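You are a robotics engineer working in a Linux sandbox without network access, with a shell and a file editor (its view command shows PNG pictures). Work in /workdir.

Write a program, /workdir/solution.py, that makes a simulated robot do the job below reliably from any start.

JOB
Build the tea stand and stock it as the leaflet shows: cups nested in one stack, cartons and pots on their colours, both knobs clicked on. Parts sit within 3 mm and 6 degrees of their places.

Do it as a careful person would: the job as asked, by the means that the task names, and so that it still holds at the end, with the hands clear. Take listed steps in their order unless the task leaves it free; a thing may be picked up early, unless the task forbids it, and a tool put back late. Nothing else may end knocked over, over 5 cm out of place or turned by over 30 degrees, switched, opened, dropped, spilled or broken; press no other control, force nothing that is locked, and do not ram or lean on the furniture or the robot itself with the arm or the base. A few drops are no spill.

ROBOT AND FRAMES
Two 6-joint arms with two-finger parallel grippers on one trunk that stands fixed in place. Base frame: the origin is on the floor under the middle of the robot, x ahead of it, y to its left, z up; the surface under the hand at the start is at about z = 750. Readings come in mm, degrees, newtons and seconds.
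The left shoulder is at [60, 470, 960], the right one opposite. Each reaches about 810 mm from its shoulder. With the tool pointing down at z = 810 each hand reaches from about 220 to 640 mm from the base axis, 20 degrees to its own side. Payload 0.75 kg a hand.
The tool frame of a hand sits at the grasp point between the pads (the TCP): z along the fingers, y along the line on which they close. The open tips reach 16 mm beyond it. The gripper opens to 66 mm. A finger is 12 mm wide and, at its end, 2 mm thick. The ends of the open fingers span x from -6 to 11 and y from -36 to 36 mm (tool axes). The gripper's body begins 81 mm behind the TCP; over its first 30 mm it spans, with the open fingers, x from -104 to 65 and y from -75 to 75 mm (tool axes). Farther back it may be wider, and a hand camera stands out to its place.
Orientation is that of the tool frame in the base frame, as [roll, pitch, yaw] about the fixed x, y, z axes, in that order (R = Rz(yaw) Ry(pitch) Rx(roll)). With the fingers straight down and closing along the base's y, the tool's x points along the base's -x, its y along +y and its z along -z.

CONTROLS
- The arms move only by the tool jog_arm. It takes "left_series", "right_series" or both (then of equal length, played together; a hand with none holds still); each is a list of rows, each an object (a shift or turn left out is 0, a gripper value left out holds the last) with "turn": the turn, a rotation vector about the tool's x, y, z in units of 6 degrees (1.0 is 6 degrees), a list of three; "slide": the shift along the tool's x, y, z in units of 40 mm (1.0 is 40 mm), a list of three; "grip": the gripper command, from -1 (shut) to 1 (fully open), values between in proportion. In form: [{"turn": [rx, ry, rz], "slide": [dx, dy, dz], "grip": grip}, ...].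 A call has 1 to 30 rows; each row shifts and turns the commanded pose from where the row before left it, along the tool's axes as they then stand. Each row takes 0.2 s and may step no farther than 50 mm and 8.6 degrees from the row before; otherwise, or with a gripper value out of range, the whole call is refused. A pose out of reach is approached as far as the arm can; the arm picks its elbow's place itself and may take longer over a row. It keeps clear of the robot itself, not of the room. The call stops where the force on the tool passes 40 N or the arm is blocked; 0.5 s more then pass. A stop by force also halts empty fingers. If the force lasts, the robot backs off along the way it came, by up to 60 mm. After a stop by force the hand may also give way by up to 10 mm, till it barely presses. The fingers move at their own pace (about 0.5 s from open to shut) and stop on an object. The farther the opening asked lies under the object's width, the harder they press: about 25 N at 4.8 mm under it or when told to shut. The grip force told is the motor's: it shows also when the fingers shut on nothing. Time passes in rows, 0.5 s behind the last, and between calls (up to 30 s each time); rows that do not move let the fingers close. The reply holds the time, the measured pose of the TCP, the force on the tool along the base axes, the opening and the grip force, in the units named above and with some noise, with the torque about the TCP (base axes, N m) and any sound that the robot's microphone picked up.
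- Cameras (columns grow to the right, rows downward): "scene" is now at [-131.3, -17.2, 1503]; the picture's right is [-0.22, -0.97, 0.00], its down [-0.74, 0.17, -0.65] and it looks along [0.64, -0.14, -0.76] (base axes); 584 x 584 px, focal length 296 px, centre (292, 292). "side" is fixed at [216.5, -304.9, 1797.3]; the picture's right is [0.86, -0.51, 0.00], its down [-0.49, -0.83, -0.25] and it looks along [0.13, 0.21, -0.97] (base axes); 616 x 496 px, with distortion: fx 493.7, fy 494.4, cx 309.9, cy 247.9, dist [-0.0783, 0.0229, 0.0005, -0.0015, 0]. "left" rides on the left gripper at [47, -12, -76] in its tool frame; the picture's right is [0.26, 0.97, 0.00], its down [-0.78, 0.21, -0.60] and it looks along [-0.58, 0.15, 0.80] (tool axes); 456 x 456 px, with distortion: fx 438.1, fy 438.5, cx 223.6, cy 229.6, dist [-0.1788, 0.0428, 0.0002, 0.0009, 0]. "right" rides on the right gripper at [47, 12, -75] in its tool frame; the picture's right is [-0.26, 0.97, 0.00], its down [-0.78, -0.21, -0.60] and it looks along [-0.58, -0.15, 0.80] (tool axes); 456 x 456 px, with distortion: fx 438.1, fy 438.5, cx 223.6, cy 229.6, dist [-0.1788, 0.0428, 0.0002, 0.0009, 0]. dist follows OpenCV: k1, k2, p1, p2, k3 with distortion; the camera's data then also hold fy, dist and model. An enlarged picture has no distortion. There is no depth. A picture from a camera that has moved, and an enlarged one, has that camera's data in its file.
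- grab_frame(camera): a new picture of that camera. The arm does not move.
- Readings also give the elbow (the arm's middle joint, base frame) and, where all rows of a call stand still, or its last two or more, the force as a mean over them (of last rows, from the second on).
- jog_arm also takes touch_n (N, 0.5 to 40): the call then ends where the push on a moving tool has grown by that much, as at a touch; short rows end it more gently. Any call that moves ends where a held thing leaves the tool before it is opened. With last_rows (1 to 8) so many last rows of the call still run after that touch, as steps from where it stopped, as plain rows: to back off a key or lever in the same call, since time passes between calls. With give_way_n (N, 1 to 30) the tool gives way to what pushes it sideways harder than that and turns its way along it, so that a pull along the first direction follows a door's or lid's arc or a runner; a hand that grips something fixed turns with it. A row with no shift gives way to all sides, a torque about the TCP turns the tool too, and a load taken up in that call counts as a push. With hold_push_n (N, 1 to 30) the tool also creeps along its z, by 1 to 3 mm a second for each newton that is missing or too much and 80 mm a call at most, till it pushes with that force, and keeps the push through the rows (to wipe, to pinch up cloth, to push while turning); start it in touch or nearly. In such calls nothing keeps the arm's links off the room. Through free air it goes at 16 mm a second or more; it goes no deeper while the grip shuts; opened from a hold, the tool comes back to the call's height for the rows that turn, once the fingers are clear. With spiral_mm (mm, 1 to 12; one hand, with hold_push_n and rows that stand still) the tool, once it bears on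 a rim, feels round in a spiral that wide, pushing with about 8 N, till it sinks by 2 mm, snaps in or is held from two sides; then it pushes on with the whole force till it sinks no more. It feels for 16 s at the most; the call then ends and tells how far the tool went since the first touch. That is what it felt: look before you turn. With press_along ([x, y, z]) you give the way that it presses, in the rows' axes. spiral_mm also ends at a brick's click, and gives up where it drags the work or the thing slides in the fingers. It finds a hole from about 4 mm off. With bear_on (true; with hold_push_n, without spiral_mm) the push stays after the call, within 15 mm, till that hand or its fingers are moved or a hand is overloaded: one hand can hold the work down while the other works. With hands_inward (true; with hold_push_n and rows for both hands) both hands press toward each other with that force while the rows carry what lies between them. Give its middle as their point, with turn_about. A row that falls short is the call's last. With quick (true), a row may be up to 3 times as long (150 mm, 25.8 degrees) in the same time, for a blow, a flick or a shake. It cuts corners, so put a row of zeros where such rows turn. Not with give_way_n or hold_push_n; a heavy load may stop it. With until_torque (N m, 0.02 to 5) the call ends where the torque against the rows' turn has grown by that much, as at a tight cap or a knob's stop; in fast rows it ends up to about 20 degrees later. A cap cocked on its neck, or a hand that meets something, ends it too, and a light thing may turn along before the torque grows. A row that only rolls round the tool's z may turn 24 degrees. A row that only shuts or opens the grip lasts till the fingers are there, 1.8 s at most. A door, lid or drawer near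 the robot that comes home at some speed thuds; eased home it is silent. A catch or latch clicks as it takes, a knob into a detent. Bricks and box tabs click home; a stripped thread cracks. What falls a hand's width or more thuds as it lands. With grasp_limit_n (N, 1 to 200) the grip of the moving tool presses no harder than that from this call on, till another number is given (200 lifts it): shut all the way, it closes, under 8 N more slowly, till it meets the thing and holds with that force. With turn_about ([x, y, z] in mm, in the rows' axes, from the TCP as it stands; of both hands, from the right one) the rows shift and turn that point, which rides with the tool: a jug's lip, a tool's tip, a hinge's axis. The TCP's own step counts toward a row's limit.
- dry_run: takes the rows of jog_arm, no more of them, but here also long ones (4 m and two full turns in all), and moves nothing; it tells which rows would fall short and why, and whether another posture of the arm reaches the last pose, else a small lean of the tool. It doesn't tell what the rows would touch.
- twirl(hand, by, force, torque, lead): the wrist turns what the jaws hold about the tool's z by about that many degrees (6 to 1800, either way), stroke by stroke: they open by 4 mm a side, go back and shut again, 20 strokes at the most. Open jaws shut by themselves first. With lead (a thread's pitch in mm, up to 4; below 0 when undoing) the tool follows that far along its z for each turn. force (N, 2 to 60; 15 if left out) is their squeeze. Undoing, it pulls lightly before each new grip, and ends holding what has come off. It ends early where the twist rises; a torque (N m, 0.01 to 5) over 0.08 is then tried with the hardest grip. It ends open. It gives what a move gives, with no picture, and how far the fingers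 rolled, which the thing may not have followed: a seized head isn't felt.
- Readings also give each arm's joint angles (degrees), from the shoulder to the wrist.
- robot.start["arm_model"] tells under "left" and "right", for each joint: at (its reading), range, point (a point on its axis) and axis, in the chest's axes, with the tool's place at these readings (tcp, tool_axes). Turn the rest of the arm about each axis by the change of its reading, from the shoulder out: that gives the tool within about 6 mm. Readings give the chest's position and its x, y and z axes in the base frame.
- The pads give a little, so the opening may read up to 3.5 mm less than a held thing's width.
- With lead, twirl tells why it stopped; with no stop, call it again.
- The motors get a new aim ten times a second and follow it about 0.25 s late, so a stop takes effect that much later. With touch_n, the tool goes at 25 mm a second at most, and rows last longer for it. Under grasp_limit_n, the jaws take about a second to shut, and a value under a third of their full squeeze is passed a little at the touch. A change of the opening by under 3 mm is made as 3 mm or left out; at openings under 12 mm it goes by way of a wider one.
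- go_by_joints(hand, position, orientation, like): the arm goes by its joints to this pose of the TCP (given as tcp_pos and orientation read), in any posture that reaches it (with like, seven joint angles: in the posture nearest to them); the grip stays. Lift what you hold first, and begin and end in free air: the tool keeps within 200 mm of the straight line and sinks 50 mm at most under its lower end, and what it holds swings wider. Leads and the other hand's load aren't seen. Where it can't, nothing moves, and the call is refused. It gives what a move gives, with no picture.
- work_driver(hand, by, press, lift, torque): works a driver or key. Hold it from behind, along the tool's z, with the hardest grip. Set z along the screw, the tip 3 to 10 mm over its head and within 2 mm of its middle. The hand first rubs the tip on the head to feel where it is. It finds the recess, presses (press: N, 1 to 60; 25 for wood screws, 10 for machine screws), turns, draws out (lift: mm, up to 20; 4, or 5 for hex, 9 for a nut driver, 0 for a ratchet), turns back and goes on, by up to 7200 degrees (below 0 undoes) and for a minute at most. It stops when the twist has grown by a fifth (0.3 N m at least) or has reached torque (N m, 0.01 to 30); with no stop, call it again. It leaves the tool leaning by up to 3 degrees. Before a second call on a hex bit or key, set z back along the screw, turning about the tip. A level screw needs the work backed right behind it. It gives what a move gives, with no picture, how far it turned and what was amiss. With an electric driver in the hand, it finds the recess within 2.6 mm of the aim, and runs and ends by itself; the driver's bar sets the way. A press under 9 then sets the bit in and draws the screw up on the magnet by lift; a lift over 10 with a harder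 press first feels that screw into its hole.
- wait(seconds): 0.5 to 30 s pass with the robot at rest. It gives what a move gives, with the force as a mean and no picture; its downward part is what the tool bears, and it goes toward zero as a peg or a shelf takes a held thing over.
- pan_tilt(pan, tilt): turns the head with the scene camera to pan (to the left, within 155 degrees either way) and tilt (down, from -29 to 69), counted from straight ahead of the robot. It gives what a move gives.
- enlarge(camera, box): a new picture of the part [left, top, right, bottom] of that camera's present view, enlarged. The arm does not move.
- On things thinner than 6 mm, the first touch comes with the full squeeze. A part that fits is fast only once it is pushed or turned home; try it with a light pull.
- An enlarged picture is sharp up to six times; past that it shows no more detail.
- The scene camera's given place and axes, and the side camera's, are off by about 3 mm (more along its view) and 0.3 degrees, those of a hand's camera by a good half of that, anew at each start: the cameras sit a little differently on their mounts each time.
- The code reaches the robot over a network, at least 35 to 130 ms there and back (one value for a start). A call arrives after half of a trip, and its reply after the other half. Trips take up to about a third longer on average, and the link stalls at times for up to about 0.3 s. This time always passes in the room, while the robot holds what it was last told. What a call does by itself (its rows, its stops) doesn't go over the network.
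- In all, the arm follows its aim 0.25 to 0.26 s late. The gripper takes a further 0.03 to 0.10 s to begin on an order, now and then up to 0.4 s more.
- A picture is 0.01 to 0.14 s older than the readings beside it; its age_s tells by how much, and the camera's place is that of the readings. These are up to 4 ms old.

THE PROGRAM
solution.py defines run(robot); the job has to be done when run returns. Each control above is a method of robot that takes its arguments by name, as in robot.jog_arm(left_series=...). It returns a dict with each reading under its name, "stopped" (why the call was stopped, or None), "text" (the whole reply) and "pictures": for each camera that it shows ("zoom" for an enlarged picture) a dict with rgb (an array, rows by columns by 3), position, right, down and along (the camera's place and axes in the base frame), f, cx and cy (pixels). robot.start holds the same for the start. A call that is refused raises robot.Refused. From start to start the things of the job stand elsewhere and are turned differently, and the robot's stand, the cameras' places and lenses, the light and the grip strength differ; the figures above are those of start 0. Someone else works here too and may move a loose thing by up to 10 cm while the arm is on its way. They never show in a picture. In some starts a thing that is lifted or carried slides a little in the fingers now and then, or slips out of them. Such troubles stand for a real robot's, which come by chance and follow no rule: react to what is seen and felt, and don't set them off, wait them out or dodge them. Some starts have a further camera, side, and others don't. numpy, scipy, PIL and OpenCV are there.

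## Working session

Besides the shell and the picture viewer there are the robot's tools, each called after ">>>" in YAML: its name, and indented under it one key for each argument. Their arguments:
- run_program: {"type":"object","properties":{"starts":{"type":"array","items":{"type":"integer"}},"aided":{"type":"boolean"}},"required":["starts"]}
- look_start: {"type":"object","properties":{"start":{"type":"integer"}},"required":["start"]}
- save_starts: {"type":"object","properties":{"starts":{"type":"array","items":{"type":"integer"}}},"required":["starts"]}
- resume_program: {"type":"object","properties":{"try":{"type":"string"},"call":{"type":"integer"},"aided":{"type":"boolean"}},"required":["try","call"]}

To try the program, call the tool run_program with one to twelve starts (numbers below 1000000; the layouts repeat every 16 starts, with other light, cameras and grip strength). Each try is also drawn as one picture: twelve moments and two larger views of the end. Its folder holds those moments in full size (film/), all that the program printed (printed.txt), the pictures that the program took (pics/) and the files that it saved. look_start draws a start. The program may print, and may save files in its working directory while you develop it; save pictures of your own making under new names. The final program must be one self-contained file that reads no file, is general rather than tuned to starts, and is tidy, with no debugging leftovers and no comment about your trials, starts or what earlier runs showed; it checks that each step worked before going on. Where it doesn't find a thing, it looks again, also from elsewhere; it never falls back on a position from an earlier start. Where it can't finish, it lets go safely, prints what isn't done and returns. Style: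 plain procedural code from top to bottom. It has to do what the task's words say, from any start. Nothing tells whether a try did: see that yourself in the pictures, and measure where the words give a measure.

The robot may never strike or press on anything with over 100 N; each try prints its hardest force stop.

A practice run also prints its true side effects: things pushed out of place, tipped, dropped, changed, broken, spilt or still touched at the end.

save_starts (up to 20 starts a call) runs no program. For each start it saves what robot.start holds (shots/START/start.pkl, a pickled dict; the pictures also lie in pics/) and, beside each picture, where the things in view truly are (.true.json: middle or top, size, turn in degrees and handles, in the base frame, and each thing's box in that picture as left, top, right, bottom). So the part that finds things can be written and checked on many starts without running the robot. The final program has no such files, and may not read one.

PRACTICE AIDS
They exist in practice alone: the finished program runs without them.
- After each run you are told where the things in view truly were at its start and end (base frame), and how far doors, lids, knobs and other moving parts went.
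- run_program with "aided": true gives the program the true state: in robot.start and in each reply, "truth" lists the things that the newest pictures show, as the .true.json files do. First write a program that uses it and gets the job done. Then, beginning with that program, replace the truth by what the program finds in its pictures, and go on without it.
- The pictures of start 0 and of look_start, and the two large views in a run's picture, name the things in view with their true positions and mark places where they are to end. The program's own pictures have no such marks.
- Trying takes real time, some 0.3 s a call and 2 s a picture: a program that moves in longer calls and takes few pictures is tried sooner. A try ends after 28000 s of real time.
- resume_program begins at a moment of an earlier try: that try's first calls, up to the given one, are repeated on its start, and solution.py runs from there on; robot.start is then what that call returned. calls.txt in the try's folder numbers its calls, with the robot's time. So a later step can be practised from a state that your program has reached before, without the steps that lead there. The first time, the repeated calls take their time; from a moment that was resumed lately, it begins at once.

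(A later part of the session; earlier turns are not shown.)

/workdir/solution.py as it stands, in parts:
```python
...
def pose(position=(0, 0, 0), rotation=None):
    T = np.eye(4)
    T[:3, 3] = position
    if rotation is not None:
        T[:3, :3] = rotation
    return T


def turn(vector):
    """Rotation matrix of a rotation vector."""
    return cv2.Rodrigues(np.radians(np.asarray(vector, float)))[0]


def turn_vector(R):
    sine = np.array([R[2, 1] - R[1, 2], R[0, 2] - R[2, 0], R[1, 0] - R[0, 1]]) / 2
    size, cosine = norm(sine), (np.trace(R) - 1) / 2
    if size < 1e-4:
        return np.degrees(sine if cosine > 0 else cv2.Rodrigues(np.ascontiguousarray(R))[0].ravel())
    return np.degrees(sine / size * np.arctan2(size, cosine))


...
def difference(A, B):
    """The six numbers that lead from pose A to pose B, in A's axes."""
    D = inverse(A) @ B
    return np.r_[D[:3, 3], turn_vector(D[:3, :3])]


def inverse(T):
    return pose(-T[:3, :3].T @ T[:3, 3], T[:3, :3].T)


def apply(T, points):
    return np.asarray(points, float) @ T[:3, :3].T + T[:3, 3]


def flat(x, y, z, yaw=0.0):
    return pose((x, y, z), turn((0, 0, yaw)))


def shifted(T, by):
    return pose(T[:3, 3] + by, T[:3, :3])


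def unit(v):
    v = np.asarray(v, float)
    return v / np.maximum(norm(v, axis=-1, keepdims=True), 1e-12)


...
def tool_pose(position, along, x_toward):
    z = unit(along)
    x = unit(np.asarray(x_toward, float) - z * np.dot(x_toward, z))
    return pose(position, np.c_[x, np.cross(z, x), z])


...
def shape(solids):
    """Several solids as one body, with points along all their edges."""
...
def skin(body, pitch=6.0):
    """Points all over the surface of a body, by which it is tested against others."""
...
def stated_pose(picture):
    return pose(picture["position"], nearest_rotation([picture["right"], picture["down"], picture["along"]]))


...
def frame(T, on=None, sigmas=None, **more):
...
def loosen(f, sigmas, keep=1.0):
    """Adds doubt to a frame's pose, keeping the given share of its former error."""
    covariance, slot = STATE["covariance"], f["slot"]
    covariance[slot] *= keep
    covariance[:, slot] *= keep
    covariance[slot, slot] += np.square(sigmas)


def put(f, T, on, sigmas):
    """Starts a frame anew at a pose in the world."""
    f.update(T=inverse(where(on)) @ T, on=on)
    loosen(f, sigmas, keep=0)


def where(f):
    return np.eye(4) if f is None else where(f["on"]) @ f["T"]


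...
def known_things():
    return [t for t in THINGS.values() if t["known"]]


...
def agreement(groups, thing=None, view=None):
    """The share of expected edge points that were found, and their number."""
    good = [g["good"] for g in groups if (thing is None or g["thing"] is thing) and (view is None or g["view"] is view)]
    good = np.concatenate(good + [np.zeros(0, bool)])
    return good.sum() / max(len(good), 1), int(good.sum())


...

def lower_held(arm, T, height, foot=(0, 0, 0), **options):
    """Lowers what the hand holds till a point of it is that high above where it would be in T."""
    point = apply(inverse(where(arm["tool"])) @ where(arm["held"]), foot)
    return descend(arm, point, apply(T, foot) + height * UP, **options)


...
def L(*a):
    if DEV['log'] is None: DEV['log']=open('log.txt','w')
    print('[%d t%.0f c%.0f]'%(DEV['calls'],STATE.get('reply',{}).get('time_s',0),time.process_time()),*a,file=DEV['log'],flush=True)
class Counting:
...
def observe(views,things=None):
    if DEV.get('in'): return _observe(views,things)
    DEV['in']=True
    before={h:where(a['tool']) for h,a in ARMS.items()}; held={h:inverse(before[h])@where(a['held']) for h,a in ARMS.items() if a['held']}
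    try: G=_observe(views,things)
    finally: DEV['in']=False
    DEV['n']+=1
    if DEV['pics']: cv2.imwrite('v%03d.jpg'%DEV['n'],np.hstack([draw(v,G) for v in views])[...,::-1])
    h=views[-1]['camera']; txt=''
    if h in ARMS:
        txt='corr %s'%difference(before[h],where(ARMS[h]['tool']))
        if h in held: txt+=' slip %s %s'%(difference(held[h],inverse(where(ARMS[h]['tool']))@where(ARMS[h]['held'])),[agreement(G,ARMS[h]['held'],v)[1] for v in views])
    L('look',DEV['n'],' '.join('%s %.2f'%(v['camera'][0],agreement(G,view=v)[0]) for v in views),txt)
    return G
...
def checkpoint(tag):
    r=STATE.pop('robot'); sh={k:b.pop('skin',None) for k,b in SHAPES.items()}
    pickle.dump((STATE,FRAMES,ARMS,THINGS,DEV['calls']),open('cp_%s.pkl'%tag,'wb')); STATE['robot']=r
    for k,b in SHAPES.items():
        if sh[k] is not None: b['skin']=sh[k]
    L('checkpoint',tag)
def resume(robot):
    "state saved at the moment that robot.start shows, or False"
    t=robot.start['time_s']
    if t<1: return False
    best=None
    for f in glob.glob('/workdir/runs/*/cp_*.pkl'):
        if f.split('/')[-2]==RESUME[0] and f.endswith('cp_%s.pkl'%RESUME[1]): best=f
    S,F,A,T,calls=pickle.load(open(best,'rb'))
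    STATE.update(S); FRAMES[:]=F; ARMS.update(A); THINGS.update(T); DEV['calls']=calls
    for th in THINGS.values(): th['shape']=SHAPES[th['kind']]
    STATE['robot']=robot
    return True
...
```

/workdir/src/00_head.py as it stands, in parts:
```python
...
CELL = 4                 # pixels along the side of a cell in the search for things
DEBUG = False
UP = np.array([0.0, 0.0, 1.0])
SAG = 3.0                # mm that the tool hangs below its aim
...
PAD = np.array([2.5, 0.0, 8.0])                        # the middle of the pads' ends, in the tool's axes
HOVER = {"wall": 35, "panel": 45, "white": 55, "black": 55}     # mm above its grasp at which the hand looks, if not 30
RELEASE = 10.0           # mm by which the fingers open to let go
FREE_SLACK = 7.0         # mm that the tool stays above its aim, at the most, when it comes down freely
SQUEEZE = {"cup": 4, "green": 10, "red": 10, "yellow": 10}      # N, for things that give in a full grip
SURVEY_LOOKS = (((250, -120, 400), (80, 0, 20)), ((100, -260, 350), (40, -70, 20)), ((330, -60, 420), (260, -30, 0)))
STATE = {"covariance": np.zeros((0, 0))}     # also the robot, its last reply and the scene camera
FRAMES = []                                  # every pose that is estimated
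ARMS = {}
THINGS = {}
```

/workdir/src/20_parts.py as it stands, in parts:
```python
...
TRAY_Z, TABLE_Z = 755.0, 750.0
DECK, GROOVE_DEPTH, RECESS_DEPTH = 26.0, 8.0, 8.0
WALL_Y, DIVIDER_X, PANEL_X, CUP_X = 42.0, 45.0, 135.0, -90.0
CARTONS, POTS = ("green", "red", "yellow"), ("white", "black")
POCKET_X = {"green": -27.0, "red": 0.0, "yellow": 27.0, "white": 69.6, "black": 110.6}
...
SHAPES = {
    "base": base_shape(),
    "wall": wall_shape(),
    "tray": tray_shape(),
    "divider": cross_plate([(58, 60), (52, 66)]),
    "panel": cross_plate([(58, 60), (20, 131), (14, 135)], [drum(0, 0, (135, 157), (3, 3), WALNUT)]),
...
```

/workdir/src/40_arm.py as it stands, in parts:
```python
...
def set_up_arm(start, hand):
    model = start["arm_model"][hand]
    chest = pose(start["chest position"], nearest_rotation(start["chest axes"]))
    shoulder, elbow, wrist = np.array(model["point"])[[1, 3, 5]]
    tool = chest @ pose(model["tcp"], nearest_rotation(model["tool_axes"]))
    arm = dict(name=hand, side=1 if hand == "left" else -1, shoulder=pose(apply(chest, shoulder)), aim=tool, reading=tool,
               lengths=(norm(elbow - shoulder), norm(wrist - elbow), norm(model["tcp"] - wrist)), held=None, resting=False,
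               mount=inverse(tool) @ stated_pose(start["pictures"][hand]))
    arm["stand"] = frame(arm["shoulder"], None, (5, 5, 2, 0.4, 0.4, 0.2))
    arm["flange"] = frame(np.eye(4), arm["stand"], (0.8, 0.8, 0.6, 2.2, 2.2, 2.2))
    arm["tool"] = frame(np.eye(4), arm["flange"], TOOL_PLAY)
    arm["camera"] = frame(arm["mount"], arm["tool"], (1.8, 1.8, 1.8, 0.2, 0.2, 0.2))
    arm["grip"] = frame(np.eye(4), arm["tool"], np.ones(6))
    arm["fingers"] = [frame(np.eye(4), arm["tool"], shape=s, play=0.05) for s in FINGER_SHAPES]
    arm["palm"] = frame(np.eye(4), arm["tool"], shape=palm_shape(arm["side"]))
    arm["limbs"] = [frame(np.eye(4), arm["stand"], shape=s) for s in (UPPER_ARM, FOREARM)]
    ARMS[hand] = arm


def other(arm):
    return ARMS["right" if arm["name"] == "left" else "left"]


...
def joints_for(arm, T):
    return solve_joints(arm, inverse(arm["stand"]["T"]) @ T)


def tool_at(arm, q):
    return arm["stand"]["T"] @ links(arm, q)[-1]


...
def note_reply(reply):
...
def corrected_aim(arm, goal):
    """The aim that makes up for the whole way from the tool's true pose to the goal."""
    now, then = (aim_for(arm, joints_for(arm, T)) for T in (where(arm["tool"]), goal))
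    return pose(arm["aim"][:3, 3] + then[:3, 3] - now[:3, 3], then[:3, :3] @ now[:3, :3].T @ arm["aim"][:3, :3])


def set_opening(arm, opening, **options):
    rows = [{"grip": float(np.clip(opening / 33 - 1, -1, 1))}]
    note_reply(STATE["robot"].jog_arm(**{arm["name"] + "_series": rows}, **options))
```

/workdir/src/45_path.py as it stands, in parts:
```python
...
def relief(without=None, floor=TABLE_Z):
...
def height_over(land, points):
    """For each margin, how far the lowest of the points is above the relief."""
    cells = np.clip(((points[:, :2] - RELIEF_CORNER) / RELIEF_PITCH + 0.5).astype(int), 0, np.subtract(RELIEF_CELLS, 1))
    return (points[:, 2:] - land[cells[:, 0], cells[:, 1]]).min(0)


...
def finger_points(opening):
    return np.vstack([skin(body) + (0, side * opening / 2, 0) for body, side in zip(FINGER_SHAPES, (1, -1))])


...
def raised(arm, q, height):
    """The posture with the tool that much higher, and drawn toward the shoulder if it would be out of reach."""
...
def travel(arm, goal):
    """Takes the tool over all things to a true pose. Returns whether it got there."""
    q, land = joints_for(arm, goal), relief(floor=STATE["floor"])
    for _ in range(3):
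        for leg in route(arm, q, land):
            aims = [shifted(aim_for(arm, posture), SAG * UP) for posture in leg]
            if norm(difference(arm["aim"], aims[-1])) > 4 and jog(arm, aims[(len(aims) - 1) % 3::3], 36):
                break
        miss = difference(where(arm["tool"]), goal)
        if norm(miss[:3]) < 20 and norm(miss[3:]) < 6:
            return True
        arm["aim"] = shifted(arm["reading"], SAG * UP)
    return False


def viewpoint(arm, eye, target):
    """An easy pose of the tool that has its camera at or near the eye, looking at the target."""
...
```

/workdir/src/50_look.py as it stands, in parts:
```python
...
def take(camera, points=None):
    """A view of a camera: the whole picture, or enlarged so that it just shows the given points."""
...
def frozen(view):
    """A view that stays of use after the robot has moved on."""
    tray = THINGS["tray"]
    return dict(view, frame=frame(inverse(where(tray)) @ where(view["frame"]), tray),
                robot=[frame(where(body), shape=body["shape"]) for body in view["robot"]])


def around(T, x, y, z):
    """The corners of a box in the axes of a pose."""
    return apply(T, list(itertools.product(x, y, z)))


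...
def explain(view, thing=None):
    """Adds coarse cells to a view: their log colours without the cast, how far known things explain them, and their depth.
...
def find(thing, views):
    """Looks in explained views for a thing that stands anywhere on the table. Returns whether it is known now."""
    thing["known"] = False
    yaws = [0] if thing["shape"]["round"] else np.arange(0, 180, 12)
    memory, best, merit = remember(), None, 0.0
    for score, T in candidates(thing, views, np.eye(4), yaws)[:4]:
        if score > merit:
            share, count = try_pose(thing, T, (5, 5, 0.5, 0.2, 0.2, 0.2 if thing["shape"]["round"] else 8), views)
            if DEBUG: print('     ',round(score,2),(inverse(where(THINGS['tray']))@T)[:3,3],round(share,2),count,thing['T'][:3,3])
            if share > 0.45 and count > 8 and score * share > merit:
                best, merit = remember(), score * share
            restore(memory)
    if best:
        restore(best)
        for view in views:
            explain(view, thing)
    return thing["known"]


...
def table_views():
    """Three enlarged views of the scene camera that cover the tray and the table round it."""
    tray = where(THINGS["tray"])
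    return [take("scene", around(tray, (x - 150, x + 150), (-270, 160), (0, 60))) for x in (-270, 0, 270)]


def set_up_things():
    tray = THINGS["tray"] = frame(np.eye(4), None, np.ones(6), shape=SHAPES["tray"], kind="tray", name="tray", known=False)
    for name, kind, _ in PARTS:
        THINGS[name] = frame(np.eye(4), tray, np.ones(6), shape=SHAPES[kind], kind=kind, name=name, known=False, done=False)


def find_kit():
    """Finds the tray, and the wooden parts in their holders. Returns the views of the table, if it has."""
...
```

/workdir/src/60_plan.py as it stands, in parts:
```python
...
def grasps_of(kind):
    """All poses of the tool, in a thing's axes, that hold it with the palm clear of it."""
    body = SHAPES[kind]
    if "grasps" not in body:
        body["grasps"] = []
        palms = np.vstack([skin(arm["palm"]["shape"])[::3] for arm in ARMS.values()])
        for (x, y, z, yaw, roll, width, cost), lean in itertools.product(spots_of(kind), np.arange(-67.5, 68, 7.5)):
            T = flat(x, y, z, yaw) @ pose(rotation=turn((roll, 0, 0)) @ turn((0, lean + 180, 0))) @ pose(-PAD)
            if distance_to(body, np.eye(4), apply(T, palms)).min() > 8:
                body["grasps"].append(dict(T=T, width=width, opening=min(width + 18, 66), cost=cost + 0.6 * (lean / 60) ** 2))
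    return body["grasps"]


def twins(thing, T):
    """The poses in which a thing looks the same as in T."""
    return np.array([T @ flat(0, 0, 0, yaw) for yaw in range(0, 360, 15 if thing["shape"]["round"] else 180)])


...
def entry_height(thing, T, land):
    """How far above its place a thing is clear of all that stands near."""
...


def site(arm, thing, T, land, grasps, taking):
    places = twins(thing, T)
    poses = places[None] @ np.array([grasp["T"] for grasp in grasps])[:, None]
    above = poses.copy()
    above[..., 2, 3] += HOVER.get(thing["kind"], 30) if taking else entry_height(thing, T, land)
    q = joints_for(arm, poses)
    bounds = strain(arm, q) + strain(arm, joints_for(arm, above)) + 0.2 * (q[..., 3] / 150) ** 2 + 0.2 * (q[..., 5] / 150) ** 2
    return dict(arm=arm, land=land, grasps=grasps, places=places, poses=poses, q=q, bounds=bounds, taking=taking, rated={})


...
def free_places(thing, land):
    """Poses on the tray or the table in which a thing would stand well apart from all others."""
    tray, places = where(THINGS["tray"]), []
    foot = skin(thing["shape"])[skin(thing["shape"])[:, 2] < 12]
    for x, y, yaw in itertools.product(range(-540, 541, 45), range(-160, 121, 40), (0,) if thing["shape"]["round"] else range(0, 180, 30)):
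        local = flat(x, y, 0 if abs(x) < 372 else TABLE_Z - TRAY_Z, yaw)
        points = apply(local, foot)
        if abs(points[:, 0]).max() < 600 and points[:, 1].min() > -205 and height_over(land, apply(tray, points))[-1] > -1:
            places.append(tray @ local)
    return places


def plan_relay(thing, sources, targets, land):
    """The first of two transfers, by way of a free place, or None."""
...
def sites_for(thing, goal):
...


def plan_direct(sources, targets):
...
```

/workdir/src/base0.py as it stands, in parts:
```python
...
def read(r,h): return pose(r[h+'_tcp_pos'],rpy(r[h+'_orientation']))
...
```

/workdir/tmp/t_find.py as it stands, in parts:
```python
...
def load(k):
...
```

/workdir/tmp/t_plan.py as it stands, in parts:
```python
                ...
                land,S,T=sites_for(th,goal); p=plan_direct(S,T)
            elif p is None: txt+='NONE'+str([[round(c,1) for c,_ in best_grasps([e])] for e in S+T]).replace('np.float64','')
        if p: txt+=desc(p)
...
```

View /workdir/tmp/a.png

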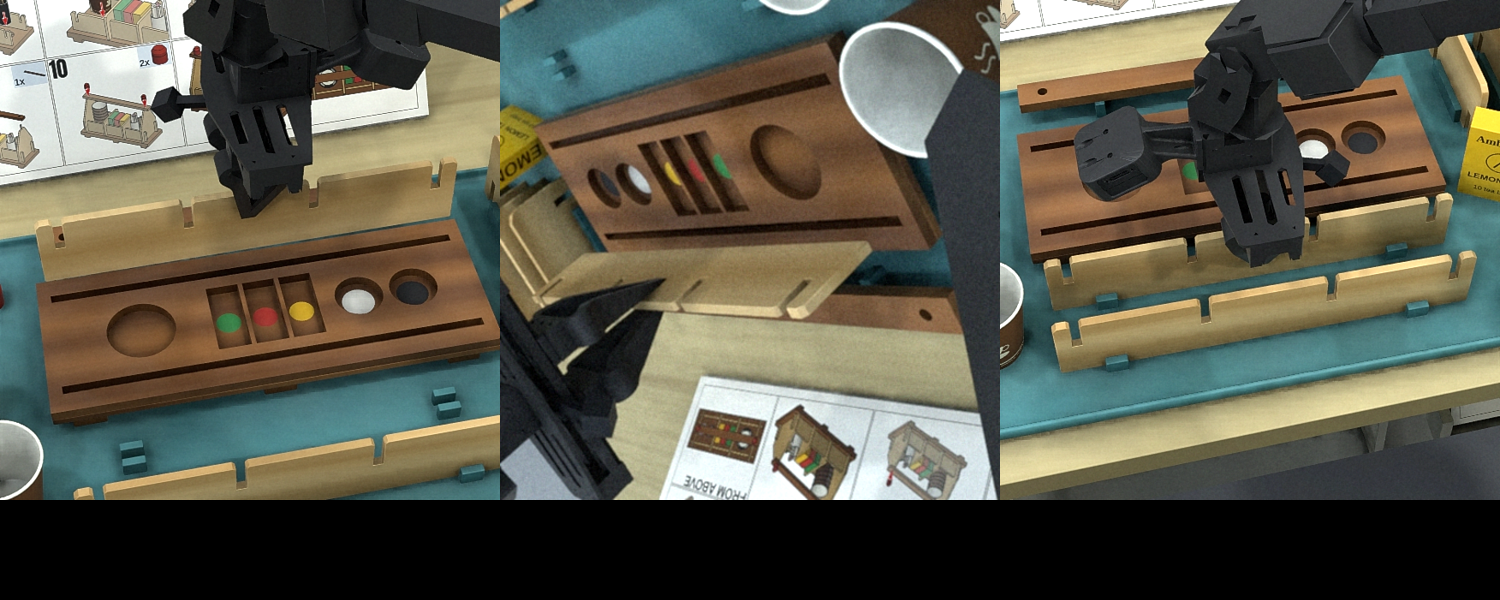

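```bash
cd /workdir; cat > src/70_handle.py <<'EOF'
# ---------------------------------------------------------------- fine moves

def look(arm, points):
    """Corrects what is believed, from the hand's own camera and from enlarged views of the points by the other two."""
    cameras = ["scene"] + ([other(arm)["name"]] if other(arm)["resting"] else [])
    return observe([take(camera, points) for camera in cameras] + [take(arm["name"])])


def surroundings(thing, T, margin=25):
    low, high = thing["shape"]["low"] - margin, thing["shape"]["high"] + margin
    return around(T, *zip(low, high))


def align(arm, goal, tolerance=0.6):
    """Turns the tool as in the goal and brings it over the goal, at its present height."""
    for _ in range(4):
        tool = where(arm["tool"])
        if norm(difference(tool, goal)[3:]) < tolerance:
            break
        jog(arm, [corrected_aim(arm, shifted(goal, (tool[2, 3] - goal[2, 3]) * UP))], 15)


def slack(arm):
    """How far the tool is above its aim: some millimetres when it has come down freely, and more where it presses."""
    return arm["reading"][2, 3] - arm["aim"][2, 3]


def descend(arm, point, target, share=0.4, least=1.5, steer=True, press=3.0):
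    """Lowers a point of the tool to a target in ever smaller steps. Returns False where it comes to bear on something.

    The joints' friction is steady only while they keep turning one way, so the tool never rises on its way."""
    last = np.zeros(3)
    for _ in range(40):
        before = apply(where(arm["tool"]), point)
        error = target - before
        if error[2] > -0.4:
            return True
        shift = 0.4 * error + 0.5 * (error - last) if steer else np.zeros(3)
        shift[2] = max(error[2] - 0.3, min(-least, share * error[2])) - max(-slack(arm), 0)
        last = error
        if jog(arm, [shifted(arm["aim"], shift)], 12):
            return False
        if apply(where(arm["tool"]), point)[2] - before[2] < min(0.7 * shift[2], -0.8):
            arm["free"] = min(slack(arm), FREE_SLACK)
        elif slack(arm) > arm["free"] + press:
            return False
    return False


def feel(arm, point, target):
    """Slides what rests on a rim toward the target. Returns whether it has sunk."""
    height, moved = apply(where(arm["tool"]), point)[2], 0
    for _ in range(8):
        before = apply(where(arm["tool"]), point)
        error = (target - before) * (1, 1, 0)
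        if before[2] < height - 1.3 or norm(error) < 0.2:
            break
        jog(arm, [shifted(arm["aim"], unit(error) * (0.5 if moved > 0.3 else 1.1))])
        moved = norm(apply(where(arm["tool"]), point) - before)
    return apply(where(arm["tool"]), point)[2] < height - 1.3


def rise(arm, height):
    """Lifts the tool straight up by about that much, or as far as the arm reaches."""
    goal = shifted(where(arm["tool"]), height * UP)
    for _ in range(3):
        lack = goal[2, 3] - where(arm["tool"])[2, 3]
        if lack < 4:
            break
        target = tool_at(arm, raised(arm, arm["q"], lack))
        aim = corrected_aim(arm, target)
        jog(arm, [shifted(aim, max(slack(arm) + 11, 0) * UP)], 14)
    arm["free"] = FREE_SLACK


def relax(arm):
    """Takes the push out of the arm, so that the hand does not sink as it lets go."""
    if slack(arm) > arm["free"] + 1:
        jog(arm, [shifted(arm["aim"], (slack(arm) - arm["free"]) * UP)])


# ---------------------------------------------------------------- taking hold and letting go

def holds(arm):
    return arm["held"] is not None and arm["opening"] > arm["grasp"]["width"] - (9 if arm["grasp"]["width"] > 12 else 4.2)


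def attach(arm, thing, grasp):
    """Lets a thing ride with the hand that has shut on it, squared up between the pads."""
    T = inverse(where(arm["tool"])) @ where(thing)
    nominal = inverse(grasp["T"])
    pad = apply(inverse(T), PAD)
    if not thing["shape"]["round"]:
        R = turn(np.degrees(np.cross(T[:3, :3] @ nominal[1, :3], (0, 1, 0)))) @ T[:3, :3]
        T = pose(PAD - R @ pad, R)
    T[1, 3] -= apply(T, apply(grasp["T"], PAD))[1]
    put(arm["grip"], where(arm["tool"]), arm["tool"], (0.8, 0.25, 0.8, 0.5, 1.0, 0.5))
    put(thing, where(arm["tool"]) @ T, arm["grip"], np.full(6, 0.05))
    arm.update(held=thing, grasp=grasp)


def let_go(arm, carrier):
    thing = arm["held"]
    relax(arm)
    put(thing, where(thing), carrier, (0.8, 0.8, 0.8, 1, 1, 0.5))
    arm["held"] = None
    set_opening(arm, arm["grasp"]["width"] + RELEASE)


def pick(arm, thing, plan):
    """Takes a thing from where it stands. Returns whether the hand holds it."""
    grasp = plan["grasp"]
    hold = inverse(where(thing)) @ plan["start"] @ grasp["T"]
    arm["resting"] = False
    set_opening(arm, grasp["opening"])
    if not travel(arm, shifted(where(thing) @ hold, (grasp["depth"] + HOVER) * UP)):
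        return False
    loosen(thing, (1, 1, 0.1, 0.1, 0.1, 0.1 if thing["shape"]["round"] else 1))
    if agreement(look(arm, surroundings(thing, where(thing))), thing)[0] < 0.4:
        thing["known"] = False
        return False
    align(arm, where(thing) @ hold, 1.0)
    for height in (grasp["depth"] + 2, 0):
        if not descend(arm, PAD, apply(where(thing) @ hold, PAD) + height * UP, share=0.5, least=3.0):
            return False
        if height:
            look(arm, surroundings(thing, where(thing)))
    set_opening(arm, 0, grasp_limit_n=SQUEEZE.get(thing["kind"], 200))
    attach(arm, thing, grasp)
    rise(arm, 25)
    return holds(arm)


# ---------------------------------------------------------------- putting things in their places
# A place is a frame with "gates": the heights above it at which the thing has to be exactly over it.

def hand_pose(arm, T):
    """The pose of the tool that brings what it holds to T."""
    return T @ inverse(where(arm["held"])) @ where(arm["tool"])


def foot_of(arm):
    return (inverse(where(arm["tool"])) @ where(arm["held"]))[:3, 3]


def lower_held(arm, place, height, **options):
    return descend(arm, foot_of(arm), where(place)[:3, 3] + height * UP, **options)


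def height_in(thing, place):
    return where(thing)[2, 3] - where(place)[2, 3]


def look_held(arm, place, touched=False):
    """Looks at what the hand holds and at its place. Returns whether it is still seen in the hand."""
    thing = arm["held"]
    loosen(arm["grip"], (0.5, 0.1, 0.5, 0.2, 0.7, 0.2))
    if touched:
        loosen(arm["grip"], (1, 0.3, 1, 0.5, 2, 0.3))
        loosen(THINGS["base"], (2, 2, 0, 0, 0, 0.7))
    points = np.vstack([surroundings(thing, T) for T in (where(place), where(thing))])
    return holds(arm) and agreement(look(arm, points), thing)[0] > 0.35


def enter(arm, place):
    """Lowers what the hand holds through all gates of its place. Returns whether it has passed them."""
    thing = arm["held"]
    for gate in place["gates"]:
        if height_in(thing, place) < gate - 2:
            continue
        free = lower_held(arm, place, gate + 4)
        if not look_held(arm, place, not free):
            return False
        for _ in range(3):
            if lower_held(arm, place, gate - 2.5, share=0):
                break
            if not look_held(arm, place, True):
                return False
            if height_in(thing, place) > gate - 2 and not feel(arm, foot_of(arm), where(place)[:3, 3]):
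                return False
    return True


def seat(arm, place):
    """Takes what the hand holds to its place and lets go of it there. Returns whether that was done."""
    thing = arm["held"]
    clear = max(entry_height(thing, where(place), relief()) - 10, place["gates"][0])
    if not travel(arm, hand_pose(arm, shifted(where(place), (clear + HOVER) * UP))):
        return False
    for attempt in range(6):
        if not look_held(arm, place, attempt > 0):
            return False
        align(arm, hand_pose(arm, where(place)), 0.4)
        if clear > place["gates"][0] + 10:
            lower_held(arm, place, clear + 2, share=0.5, least=3)
        if enter(arm, place):
            lower_held(arm, place, place["drop"], share=0.5, least=2.5, steer=False, press=PRESS.get(thing["kind"], 5))
            let_go(arm, THINGS["base"] if place["on"] is not THINGS["tray"] else place["on"])
            rise(arm, arm["grasp"]["depth"] + 15)
            return True
        rise(arm, place["gates"][0] + HOVER - height_in(thing, place))
    return False
EOF
cat > src/80_job.py <<'EOF'
# ---------------------------------------------------------------- the job

def tray_point(arm, point):
    """A point in the tray's axes, with x counted toward this arm's side."""
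    return apply(where(THINGS["tray"]), np.multiply(point, (-arm["side"], 1, 1)))


def go_and_see(arm, eye, target):
    T = viewpoint(arm, eye, target)
    arm["resting"] = False
    if T is None or not travel(arm, T):
        return []
    view = take(arm["name"])
    return [frozen(view)] if observe([view]) else []


def rest(arm):
    """Takes a hand aside, to where its camera sees the stand."""
    if not arm["resting"]:
        set_opening(arm, 66)
        go_and_see(arm, tray_point(arm, (470, -150, 330)), apply(where(THINGS["base"]), (0, 0, 50)))
        arm["resting"] = True


def search_table():
    """Looks from all sides for the loose things that are not known."""
    STATE["floor"] = TRAY_Z + 160
    views = []
    for arm in ARMS.values():
        rest(other(arm)) if STATE.get("surveyed") else None
        for eye, target in SURVEY_LOOKS:
            views += go_and_see(arm, tray_point(arm, eye), tray_point(arm, target))
        rest(arm)
    scene = table_views()
    observe(scene)
    views += [frozen(view) for view in scene]
    for view in views:
        explain(view)
    for kinds in 2 * (("cup",), CARTONS, POTS, ("knob",)):
        for thing in THINGS.values():
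            if thing["kind"] in kinds and not thing["known"]:
                find(thing, views)
    STATE["floor"] = TABLE_Z


def survey():
    """Finds all parts, and the errors of both arms. Returns whether the kit was found."""
    STATE["floor"] = TRAY_Z + 160
    for arm in ARMS.values():
        travel(arm, tool_pose((300, arm["side"] * 520, 1080), -UP, (-1, 0, 0)))
    if not find_kit():
        return False
    search_table()
    return True


def set_up(robot):
    start = robot.start
    STATE.update(robot=robot, wide=start["pictures"])
    STATE["scene"] = frame(np.eye(4), frame(stated_pose(start["pictures"]["scene"])), (3, 3, 5, 0.3, 0.3, 0.3))
    for hand in ("left", "right"):
        set_up_arm(start, hand)
    note_reply(start)
    set_up_things()


def leaflet():
    """The places on the stand, in the order in which they are filled."""
    base, places = THINGS["base"], []
    way, floor = np.sign(base["T"][0, 0]), DECK - RECESS_DEPTH

    def add(kind, T, gates, drop=0.0):
        places.append(frame(T, base, kind=kind, gates=gates, drop=drop, thing=None))

    for side in (way, -way):
        add("wall", flat(0, side * WALL_Y, DECK - GROOVE_DEPTH), (GROOVE_DEPTH,))
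    for side in (-way, way):
        add("divider", flat(side * DIVIDER_X, 0, PLATE_Z, 90), (44.5, 22))
    for colour in CARTONS[::int(way)] + POTS[::int(way)]:
        add(colour, flat(POCKET_X[colour], 0, floor, 90), (RECESS_DEPTH,))
    add("cup", flat(CUP_X, 0, floor), (RECESS_DEPTH,))
    for number in range(1, 5):
        add("cup", flat(CUP_X, 0, floor + number * CUP_PITCH), (62 - CUP_PITCH,), 19 - CUP_PITCH)
    for side in (-way, way):
        add("panel", flat(side * PANEL_X, 0, PLATE_Z, 90), (44.5, 22))
    add("rail", flat(0, 0, PLATE_Z + 135), (22,))
    for side in (way, -way):
        add("knob", flat(side * PANEL_X, 0, PLATE_Z + 145), (12,), -2)
    return places


def sits(thing, place):
    """Whether a thing is where its place is, well within what the job allows."""
    misses = np.array([difference(T, where(thing)) for T in twins(thing, where(place))])
    return bool((norm(misses[:, :3], axis=1) < 2.7).any() and norm(misses[:, 3:5], axis=1).min() < 4.5
                and (thing["shape"]["round"] or abs(misses[:, 5]).min() < 4.5))


def choose(place):
    """The thing and the plan by which a place is best filled, or a thing is brought nearer to it."""
    plans, goal = [], where(place)
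    things = [t for t in known_things() if t["kind"] == place["kind"] and not t["done"]]
    ends = [sites_for(thing, goal) for thing in things]
    plans = [dict(plan, thing=thing, place=place) for thing, (_, *sites) in zip(things, ends) if (plan := plan_direct(*sites))]
    for thing, (land, *sites) in zip(things, ends):
        if min((plan["cost"] for plan in plans), default=np.inf) > 6 and (plan := plan_relay(thing, *sites, land)):
            gate = 10 if thing["kind"] in PLATES else 0
            stop = frame(inverse(where(THINGS["tray"])) @ plan["end"], THINGS["tray"], gates=(gate,), drop=0.0)
            plans.append(dict(plan, cost=plan["cost"] + 2, thing=thing, place=stop))
    return min(plans, key=lambda plan: plan["cost"], default=None)


def fill(place):
    """Brings a part to its place. Returns whether it sits there."""
    for _ in range(6):
        plan = choose(place)
        if plan is None:
            search_table()
            continue
        arm, thing, stop = plan["arm"], plan["thing"], plan["place"]
        stop["T"] = inverse(where(stop["on"])) @ plan["end"]
        rest(other(arm))
        if not pick(arm, thing, plan):
            return False
        if not seat(arm, stop):
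            return False
        put(thing, where(stop), thing["on"], (1.5, 1.5, 2, 1.5, 1.5, 1))
        loosen(THINGS["base"], (1, 1, 0, 0, 0, 0.3))
        seen = agreement(look(arm, surroundings(thing, where(stop))), thing)[0] > 0.4
        if stop is place:
            thing["done"], place["thing"] = True, thing
            return seen and sits(thing, place)
    return False
EOF
python - <<'EOF'
import re
def sub(f,a,b):
    s=open(f).read(); assert a in s,(f,a); open(f,'w').write(s.replace(a,b))
sub('src/00_head.py','''HOVER = {"wall": 35, "panel": 45, "white": 55, "black": 55}     # mm above its grasp at which the hand looks, if not 30''',
'''HOVER = 26.0             # mm above the first touch from which the hand comes down
PRESS = {"knob": 14}     # mm by which the aim may go beyond a seat, if not 5''')
sub('src/00_head.py','DEBUG = False\n','')
sub('src/50_look.py',"""            if DEBUG: print('     ',round(score,2),(inverse(where(THINGS['tray']))@T)[:3,3],round(share,2),count,thing['T'][:3,3])\n""","")
sub('src/20_parts.py','CARTONS, POTS = ("green", "red", "yellow"), ("white", "black")','PLATE_Z, CUP_PITCH = 29.5, 8.0\nCARTONS, POTS, PLATES = ("green", "red", "yellow"), ("white", "black"), ("divider", "panel")')
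sub('src/40_arm.py','held=None, resting=False,','held=None, resting=False, free=FREE_SLACK,')
sub('src/60_plan.py','''body["grasps"].append(dict(T=T, width=width, opening=min(width + 18, 66), cost=cost + 0.6 * (lean / 60) ** 2))''',
'''depth = body["high"][2] - apply(T, finger_points(width))[:, 2].min()
                body["grasps"].append(dict(T=T, width=width, opening=min(width + 18, 66), depth=depth,
                                           cost=cost + 0.6 * (lean / 60) ** 2))''')
sub('src/60_plan.py','''above[..., 2, 3] += HOVER.get(thing["kind"], 30) if taking else entry_height(thing, T, land)''',
'''above[..., 2, 3] += HOVER + (np.array([[grasp["depth"]] for grasp in grasps]) if taking else entry_height(thing, T, land) - 10)''')
sub('src/60_plan.py','''    tray, places = where(THINGS["tray"]), []
''','''    tray, places = where(THINGS["tray"]), []
    if thing["kind"] in PLATES + ("rail",):
        spans = [flat(x, y, 10 if thing["kind"] == "rail" else 0) for x in ((-20, 0, 20) if thing["kind"] == "rail" else (-110, 110)) for y in (-145.7, -92.8)]
        places = [tray @ T for T in spans if height_over(land, apply(tray @ T, skin(thing["shape"])))[2] > -10.5]
        if thing["kind"] in PLATES:
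            return places
''')
sub('src/45_path.py','''    q, land = joints_for(arm, goal), relief(floor=STATE["floor"])
''','''    q, land = joints_for(arm, goal), relief(floor=STATE["floor"])
    arm["free"] = FREE_SLACK
''')
EOF
cat > src/wrap.py <<'EOF'


# ======================================== development only
import pickle,time,os,glob,functools
np.set_printoptions(precision=2,suppress=True,linewidth=200)
DEV=dict(n=0,calls=0,log=None,pics=True,truth={},moves=[])
def L(*a):
    if DEV['log'] is None: DEV['log']=open('log.txt','w')
    print('[%d t%.0f c%.0f]'%(DEV['calls'],STATE.get('reply',{}).get('time_s',0),time.process_time()),*a,file=DEV['log'],flush=True)
class Counting:
    def __init__(s,r): s.r=r; s.start=r.start; s.Refused=r.Refused
    def __getattr__(s,k):
        f=getattr(s.r,k)
        def g(**kw):
            DEV['calls']+=1
            r=f(**kw)
            snd=[l for l in r.get('text','').split('\n') if 'sound' in l.lower() or 'heard' in l.lower()]
            if snd: L('SOUND',snd,[(a,b) for a,b in r.items() if 'sound' in a])
            if r.get('truth'): DEV['truth']=r['truth']
            return r
        return g
def draw(view,groups):
    im=view['rgb'].astype(np.float32); gain=230/np.percentile(im[::4,::4],98)
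    im=(255*np.clip(im*gain/255,0,1)**.85).astype(np.uint8)
    for g in groups:
        if g['view'] is view:
            for p,ok in zip(g['pixels'],g['good']):
                cv2.circle(im,tuple(np.round((p-.5)*16).astype(int).tolist()),14,(0,255,0) if ok else (255,0,255),-1,cv2.LINE_AA,4)
    return cv2.resize(im,(520,520),interpolation=cv2.INTER_AREA) if im.shape[0]>520 else cv2.copyMakeBorder(im,0,520-im.shape[0],0,520-im.shape[1],0)
def rel(t,to=None):
    D=inverse(where(THINGS['base']) if to is None else to)@where(t); return np.r_[D[:3,3],turn_vector(D[:3,:3])]
def at():
    a=DEV.get('arm'); p=DEV.get('place')
    return rel(a['held'],where(p)) if a and p and a['held'] else ''
_observe=observe
def observe(views,things=None):
    if DEV.get('in'): return _observe(views,things)
    DEV['in']=True
    before={h:where(a['tool']) for h,a in ARMS.items()}; held={h:inverse(before[h])@where(a['held']) for h,a in ARMS.items() if a['held']}
    B=where(THINGS['base']); a0=at()
    try: G=_observe(views,things)
    finally: DEV['in']=False
    DEV['n']+=1
    if DEV['pics']: cv2.imwrite('v%03d.jpg'%DEV['n'],np.hstack([draw(v,G) for v in views])[...,::-1])
    h=views[-1]['camera']; txt=''
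    if h in ARMS:
        txt='corr %.1f'%norm(difference(before[h],where(ARMS[h]['tool']))[:3])
        if h in held:
            sl=difference(held[h],inverse(where(ARMS[h]['tool']))@where(ARMS[h]['held']))
            txt+=' %s %s %.2f%s at %s'%('slip' if norm(sl[:3])<2.5 and norm(sl[3:])<3 else 'SLIDE',sl.round(1),agreement(G,ARMS[h]['held'])[0],[agreement(G,ARMS[h]['held'],v)[1] for v in views],at())
    db=difference(B,where(THINGS['base']))
    if norm(db)>1: txt+=' base %s'%db.round(1)
    poor=[(t['name'],round(s,2),round(n/max(s,.01))) for t in known_things() for s,n in [agreement(G,t)] if s<.5 and sum(len(g['good']) for g in G if g['thing'] is t)>15]
    L('look',DEV['n'],' '.join('%s%.2f'%(v['camera'][0],agreement(G,view=v)[0]) for v in views),txt,'POOR %s'%str(poor).replace('np.float64','') if poor else '')
    return G
_jog=jog
def jog(arm,aims,stride=30.0,**o):
    a=arm['aim']; b=where(arm['tool']); q0=arm['q']; r=_jog(arm,aims,stride,**o); T=where(arm['tool'])
    DEV['moves'].append((arm['name'],a,aims[-1],arm['reading'],arm['q']-arm['flange']['total'],arm['held'] and arm['held']['kind'],r,arm['shoulder'],arm['lengths']))
    L('    jog',arm['name'][0],len(aims),'d',(aims[-1][:3,3]-a[:3,3]).round(1),'mv',(T[:3,3]-b[:3,3]).round(1),'off',(arm['reading'][:3,3]-arm['aim'][:3,3]).round(1),'w',arm['opening'],'STOP '+r if r else '',at())
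    return r
def logged(name,before=None,after=None):
    f=globals()[name]
    def g(*a,**k):
        if before: before(*a,**k)
        r=f(*a,**k)
        if after: after(r,*a,**k)
        return r
    globals()[name]=g
def describe(p):
    if p is None: return None
    G=p['grasp']['T']
    return '%s %s cost %.1f at %s w%d along %s%s'%(p['thing']['name'],p['arm']['name'],p['cost'],apply(G,PAD).round(),p['grasp']['width'],(p['start']@G)[:3,2],' RELAY %s'%p['place']['T'][:3,3] if p['place']['on'] is THINGS['tray'] else '')
logged('choose',None,lambda r,p,*a:L('PLAN',p['kind'],describe(r)))
logged('pick',lambda *a:DEV.update(place=None),lambda r,arm,t,p:L('PICK',t['name'],r,arm['opening']))
logged('seat',lambda arm,p:DEV.update(arm=arm,place=p),lambda r,arm,p:L('SEAT',r))
logged('enter',None,lambda r,*a:L(' ENTER',r,at()))
logged('feel',None,lambda r,*a:L('  FEEL',r,at()))
logged('lower_held',None,lambda r,arm,p,h,**k:L('  lower',h,r,at()))
logged('let_go',lambda *a:L('  release',at()))
logged('travel',None,lambda r,arm,g:r or L('TRAVEL FAILED',difference(where(arm['tool']),g)))
logged('sits',None,lambda r,t,p:L('SITS',t['name'],r,rel(t,where(p))))
logged('search_table',None,lambda r,*a:L('SEARCH missing',[n for n,t in THINGS.items() if not t['known']]))
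def checkpoint(tag):
    note_reply(STATE['robot'].wait(seconds=.5))
    r=STATE.pop('robot'); sh={k:(b.pop('skin',None),b.pop('grasps',None)) for k,b in SHAPES.items()}
    pickle.dump((STATE,FRAMES,ARMS,THINGS,DEV['calls']),open('cp_%s.pkl'%tag,'wb')); STATE['robot']=r
    for k,b in SHAPES.items():
        for key,v in zip(('skin','grasps'),sh[k]):
            if v is not None: b[key]=v
    pickle.dump(DEV['moves'],open('moves.pkl','wb'))
    L('CHECKPOINT',tag)
def resume(robot):
    "state saved at the moment that robot.start shows, or False"
    if robot.start['time_s']<1: return False
    S,F,A,T,calls=pickle.load(open('/workdir/runs/%s/cp_%s.pkl'%RESUME,'rb'))
    STATE.update(S); FRAMES[:]=F; ARMS.update(A); THINGS.update(T); DEV['calls']=calls
    for th in THINGS.values(): th['shape']=SHAPES[th['kind']]
    STATE['robot']=robot
    return True
EOF
cat > src/e8.py <<'EOF'
RESUME=None
def run(robot):
    robot=Counting(robot)
    if not resume(robot):
        set_up(robot); survey(); STATE['surveyed']=True; STATE['places']=leaflet(); checkpoint('00')
    for k,place in enumerate(STATE['places']):
        if place['thing']: continue
        r=fill(place); L('FILL',k,place['kind'],r); print(k,place['kind'],r)
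        checkpoint('%02d'%(k+1))
        if place['thing'] is None: break
    for arm in ARMS.values():
        if not arm['held']: rest(arm)
EOF
cat > build.sh <<'EOF'
#!/bin/bash
# usage: build.sh experiment [run tag]
cd /workdir
cat src/[0-9]*.py src/wrap.py src/$1.py > solution.py
if [ -n "$2" ]; then echo "RESUME=('$2','$3')" >> solution.py; grep "CHECKPOINT $3" runs/$2/log.txt; fi
python -m pyflakes solution.py 2>/dev/null | head; python -c "import ast;ast.parse(open('solution.py').read())"
EOF
chmod +x build.sh; ./build.sh e8; export OMP_NUM_THREADS=1 OPENBLAS_NUM_THREADS=1; python tmp/t_plan.py 0 1 11 12
```

```text
0 16 rail:NONE[[], [(0.5)], [(1.4)], [(0.0)]] farwall:r0.2@0,42/0 nearwal:r0.0@0,42/0 firstdi:r1.7@-45,57/15 secondd:r2.9@-45,57/23 greenca:r1.6@0,69/30 redcart:r0.9@0,69/8 yellowc:r1.1@0,69/7 whitepo:r0.6@0,56/0 blackpo:r0.3@0,56/8 cup1:l1.9@0,53/30 cup2:l2.1@0,53/30 cup3:l2.0@0,53/30 cup4:r1.9@0,53/15 cup5:r2.1@0,53/30 firstpa:r1.3@-12,116/30 secondp:r0.0@0,118/0 rail:r3.0@75,9/7 knob1:Rl3.9@0,11/30[ -45 -120]r1.4@0,11/0 knob2:l3.2@0,11/38
1 10 rail:NONE[[], [], [(1.8)], [(0.9)]] farwall:NONE[[(0.6)], [(0.2)], [], [(4.7)]] nearwal:r0.3@-22,42/23 firstdi:r5.7@-45,57/38 secondd:r2.2@-45,57/23 greenca:Rr4.0@0,63/15[ 540 -120]r3.7@0,69/52 redcart:r2.7@0,73/52 yellowc:(8)r7.9@0,73/38 whitepo:r0.8@0,56/30 blackpo:r0.5@0,56/23 cup1:l1.9@0,53/30 cup2:l2.1@0,53/30 cup3:l2.0@0,53/30 cup4:l2.1@0,53/30 cup5:l2.1@0,53/30 firstpa:NONE[[], [(0.4)], [(0.3)], []] secondp:r0.1@-12,116/15 rail:NONE[[], [], [(1.9)], [(1.0)]] knob1:Rl4.7@0,11/38[ -45 -120]r2.1@0,11/15
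11 7 rail:NONE[[(2.0)], [(8.7)], [(0.1)], [(0.6)]] farwall:l0.4@-22,42/23 nearwal:l0.0@0,42/0 firstdi:NONE[[], [(0.7)], [(0.0)], []] secondd:r2.4@-45,57/30 greenca:r5.9@0,73/52 redcart:r2.2@0,69/45 yellowc:l2.9@0,69/52 whitepo:r0.8@0,56/30 blackpo:r0.3@0,56/15 cup1:l1.0@0,53/22 cup2:l1.8@0,53/0 cup3:l1.8@0,53/0 cup4:l1.8@0,53/0 cup5:l1.8@0,53/0 firstpa:NONE[[], [(0.4)], [(0.0)], []] secondp:r0.1@0,118/23 rail:NONE[[], [], [(0.1)], [(1.0)]] knob1:l3.3@0,11/45
12 14 rail:NONE[[], [(7.0)], [(1.2)], [(0.3)]] farwall:r1.6@-68,42/30 nearwal:r0.3@0,42/15 firstdi:r1.9@-32,57/30 secondd:r2.2@-45,57/23 yellowc:r2.5@0,69/38 redcart:r1.5@0,69/38 greenca:r3.4@0,73/30 blackpo:r2.1@0,63/38 whitepo:Rr2.0@0,56/0[  45 -120]l2.0@0,63/45 cup1:Rl1.3@0,53/8[ -45 -120]r1.3@0,53/23 cup2:Rl1.9@0,53/8[ -45 -120]r1.9@0,53/15 cup3:Rl1.9@0,53/15[ -45 -120]r1.9@0,53/15 cup4:r3.1@0,53/45 cup5:Rl1.9@0,53/8[ -45 -120]r1.9@0,53/15 firstpa:NONE[[], [(0.4)], [(0.2)], []] secondp:r0.0@0,118/8 rail:NONE[[], [], [(1.7)], [(0.6)]] knob1:Rl4.2@0,11/38[   0 -120]r1.8@0,11/7 knob2:l2.4@0,11/38
```

>>> run_program:
  starts: [0,3,7]

```text
start 0: the program ran to its end; ended at 737 s after 745 calls; force stops 0; side effects: caddy divider1 is still touched; caddy cup4 is still touched; picture: runs/021_start0/film.png
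truly, at the start (base frame, mm): stand base middle [467.0, -141.0, 768.0], turned -91.0 degrees; long wall middle [374.0, -139.0, 783.0], turned -91.0 degrees; long wall middle [321.0, -139.0, 783.0], turned -91.0 degrees; short divider middle [515.0, -347.0, 788.0], turned -91.0 degrees; short divider middle [514.0, -387.0, 788.0], turned -91.0 degrees; tall end panel middle [514.0, -427.0, 833.0], turned -91.0 degrees; tall end panel middle [513.0, -467.0, 833.0], turned -91.0 degrees; top rail middle [570.0, -142.0, 776.0], turned -91.0 degrees; small tea cup middle [321.0, 199.0, 786.0], turned -145.0 degrees; small tea cup middle [441.0, 175.0, 786.0], turned -91.0 degrees; small tea cup middle [548.0, 196.0, 786.0], turned 22.0 degrees; small tea cup middle [355.0, 57.0, 786.0], turned 1.0 degrees; small tea cup middle [429.0, 82.0, 786.0], turned -91.0 degrees; tea carton middle [392.0, -405.0, 794.0], turned -91.0 degrees; tea carton middle [391.0, -465.0, 794.0], turned -91.0 degrees; tea carton middle [410.0, -345.0, 794.0], turned 149.0 degrees
truly, at the end (base frame, mm): stand base middle [463.0, -141.0, 768.0], turned -92.0 degrees; long wall middle [422.0, -141.0, 801.0], turned 88.0 degrees; long wall middle [506.0, -143.0, 801.0], turned 88.0 degrees; short divider middle [465.0, -97.0, 814.0], turned -91.0 degrees; short divider middle [463.0, -186.0, 814.0], turned -91.0 degrees; tall end panel middle [514.0, -426.0, 833.0], turned -91.0 degrees; tall end panel middle [513.0, -466.0, 833.0], turned -91.0 degrees; top rail middle [570.0, -142.0, 776.0], turned -91.0 degrees; small tea cup middle [321.0, 200.0, 786.0], turned -145.0 degrees; small tea cup middle [441.0, 175.0, 786.0], turned -91.0 degrees; small tea cup middle [548.0, 196.0,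 786.0], turned 22.0 degrees; small tea cup middle [441.0, -70.0, 859.0], turned 146.0 degrees; small tea cup middle [429.0, 82.0, 786.0], turned -91.0 degrees; tea carton middle [465.0, -114.0, 812.0], turned 88.0 degrees; tea carton middle [464.0, -141.0, 812.0], turned -92.0 degrees; tea carton middle [460.0, -168.0, 816.0], turned 90.0 degrees
0 wall True
1 wall True
2 divider False
3 divider False
4 green True
5 red True
6 yellow False
7 white True
8 black True
9 cup False

start 3: the program ran to its end; ended at 327 s after 259 calls; force stops 0; side effects: caddy divider1 is still touched; picture: runs/021_start3/film.png
truly, at the start (base frame, mm): stand base middle [471.0, 13.0, 768.0], turned -89.0 degrees; long wall middle [378.0, 13.0, 783.0], turned -89.0 degrees; long wall middle [325.0, 12.0, 783.0], turned -89.0 degrees; short divider middle [524.0, -191.0, 788.0], turned -89.0 degrees; short divider middle [524.0, -231.0, 788.0], turned -89.0 degrees; tall end panel middle [524.0, -271.0, 833.0], turned -89.0 degrees; tall end panel middle [525.0, -311.0, 833.0], turned -89.0 degrees; top rail middle [574.0, 14.0, 776.0], turned -89.0 degrees; small tea cup middle [337.0, 327.0, 786.0], turned -89.0 degrees; small tea cup middle [437.0, 328.0, 786.0], turned -89.0 degrees; small tea cup middle [539.0, 340.0, 786.0], turned 78.0 degrees; small tea cup middle [333.0, 234.0, 786.0], turned -89.0 degrees; small tea cup middle [428.0, 235.0, 786.0], turned -89.0 degrees; tea carton middle [420.0, -241.0, 794.0], turned 98.0 degrees; tea carton middle [417.0, -323.0, 794.0], turned 116.0 degrees; tea carton middle [402.0, -192.0, 794.0], turned -89.0 degrees
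truly, at the end (base frame, mm): stand base middle [471.0, 13.0, 768.0], turned -89.0 degrees; long wall middle [429.0, 13.0, 801.0], turned -89.0 degrees; long wall middle [513.0, 14.0, 801.0], turned -90.0 degrees; short divider middle [438.0, 86.0, 880.0], turned -89.0 degrees; short divider middle [524.0, -231.0, 788.0], turned -89.0 degrees; tall end panel middle [524.0, -271.0, 833.0], turned -89.0 degrees; tall end panel middle [525.0, -311.0, 833.0], turned -89.0 degrees; top rail middle [574.0, 14.0, 776.0], turned -89.0 degrees; small tea cup middle [337.0, 327.0, 786.0], turned -89.0 degrees; small tea cup middle [437.0, 328.0, 786.0], turned -89.0 degrees; small tea cup middle [539.0, 340.0, 786.0], turned 78.0 degrees; small tea cup middle [333.0, 234.0, 786.0], turned -89.0 degrees; small tea cup middle [428.0, 235.0, 786.0], turned -89.0 degrees; tea carton middle [420.0, -241.0, 794.0], turned 98.0 degrees; tea carton middle [417.0, -323.0, 794.0], turned 116.0 degrees; tea carton middle [402.0, -192.0, 794.0], turned -89.0 degrees
0 wall True
1 wall True
2 divider False

start 7: the program ran to its end; ended at 103 s after 46 calls; force stops 0; side effects: none; picture: runs/021_start7/film.png
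truly, at the start (base frame, mm): stand base middle [484.0, -40.0, 768.0], turned -90.0 degrees; long wall middle [391.0, -40.0, 783.0], turned -90.0 degrees; long wall middle [338.0, -40.0, 783.0], turned -90.0 degrees; short divider middle [535.0, -245.0, 788.0], turned -90.0 degrees; short divider middle [535.0, -285.0, 788.0], turned -90.0 degrees; tall end panel middle [535.0, -325.0, 833.0], turned -90.0 degrees; tall end panel middle [535.0, -365.0, 833.0], turned -90.0 degrees; top rail middle [587.0, -40.0, 776.0], turned -90.0 degrees; small tea cup middle [376.0, 288.0, 786.0], turned 56.0 degrees; small tea cup middle [475.0, 276.0, 786.0], turned 80.0 degrees; small tea cup middle [571.0, 280.0, 786.0], turned 129.0 degrees; small tea cup middle [323.0, 154.0, 786.0], turned 1.0 degrees; small tea cup middle [443.0, 182.0, 786.0], turned -90.0 degrees; tea carton middle [413.0, -305.0, 794.0], turned -90.0 degrees; tea carton middle [413.0, -365.0, 794.0], turned -90.0 degrees; tea carton middle [413.0, -245.0, 794.0], turned -90.0 degrees
truly, at the end (base frame, mm): stand base middle [484.0, -40.0, 768.0], turned -90.0 degrees; long wall middle [391.0, -40.0, 783.0], turned -90.0 degrees; long wall middle [338.0, -40.0, 783.0], turned -90.0 degrees; short divider middle [535.0, -245.0, 788.0], turned -90.0 degrees; short divider middle [535.0, -285.0, 788.0], turned -90.0 degrees; tall end panel middle [535.0, -325.0, 833.0], turned -90.0 degrees; tall end panel middle [535.0, -365.0, 833.0], turned -90.0 degrees; top rail middle [587.0, -40.0, 776.0], turned -90.0 degrees; small tea cup middle [376.0, 288.0, 786.0], turned 56.0 degrees; small tea cup middle [475.0, 276.0, 786.0], turned 80.0 degrees; small tea cup middle [571.0, 280.0, 786.0],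 turned 129.0 degrees; small tea cup middle [323.0, 154.0, 786.0], turned 1.0 degrees; small tea cup middle [443.0, 182.0, 786.0], turned -90.0 degrees; tea carton middle [413.0, -305.0, 794.0], turned -90.0 degrees; tea carton middle [413.0, -365.0, 794.0], turned -90.0 degrees; tea carton middle [413.0, -245.0, 794.0], turned -90.0 degrees
0 wall False
```

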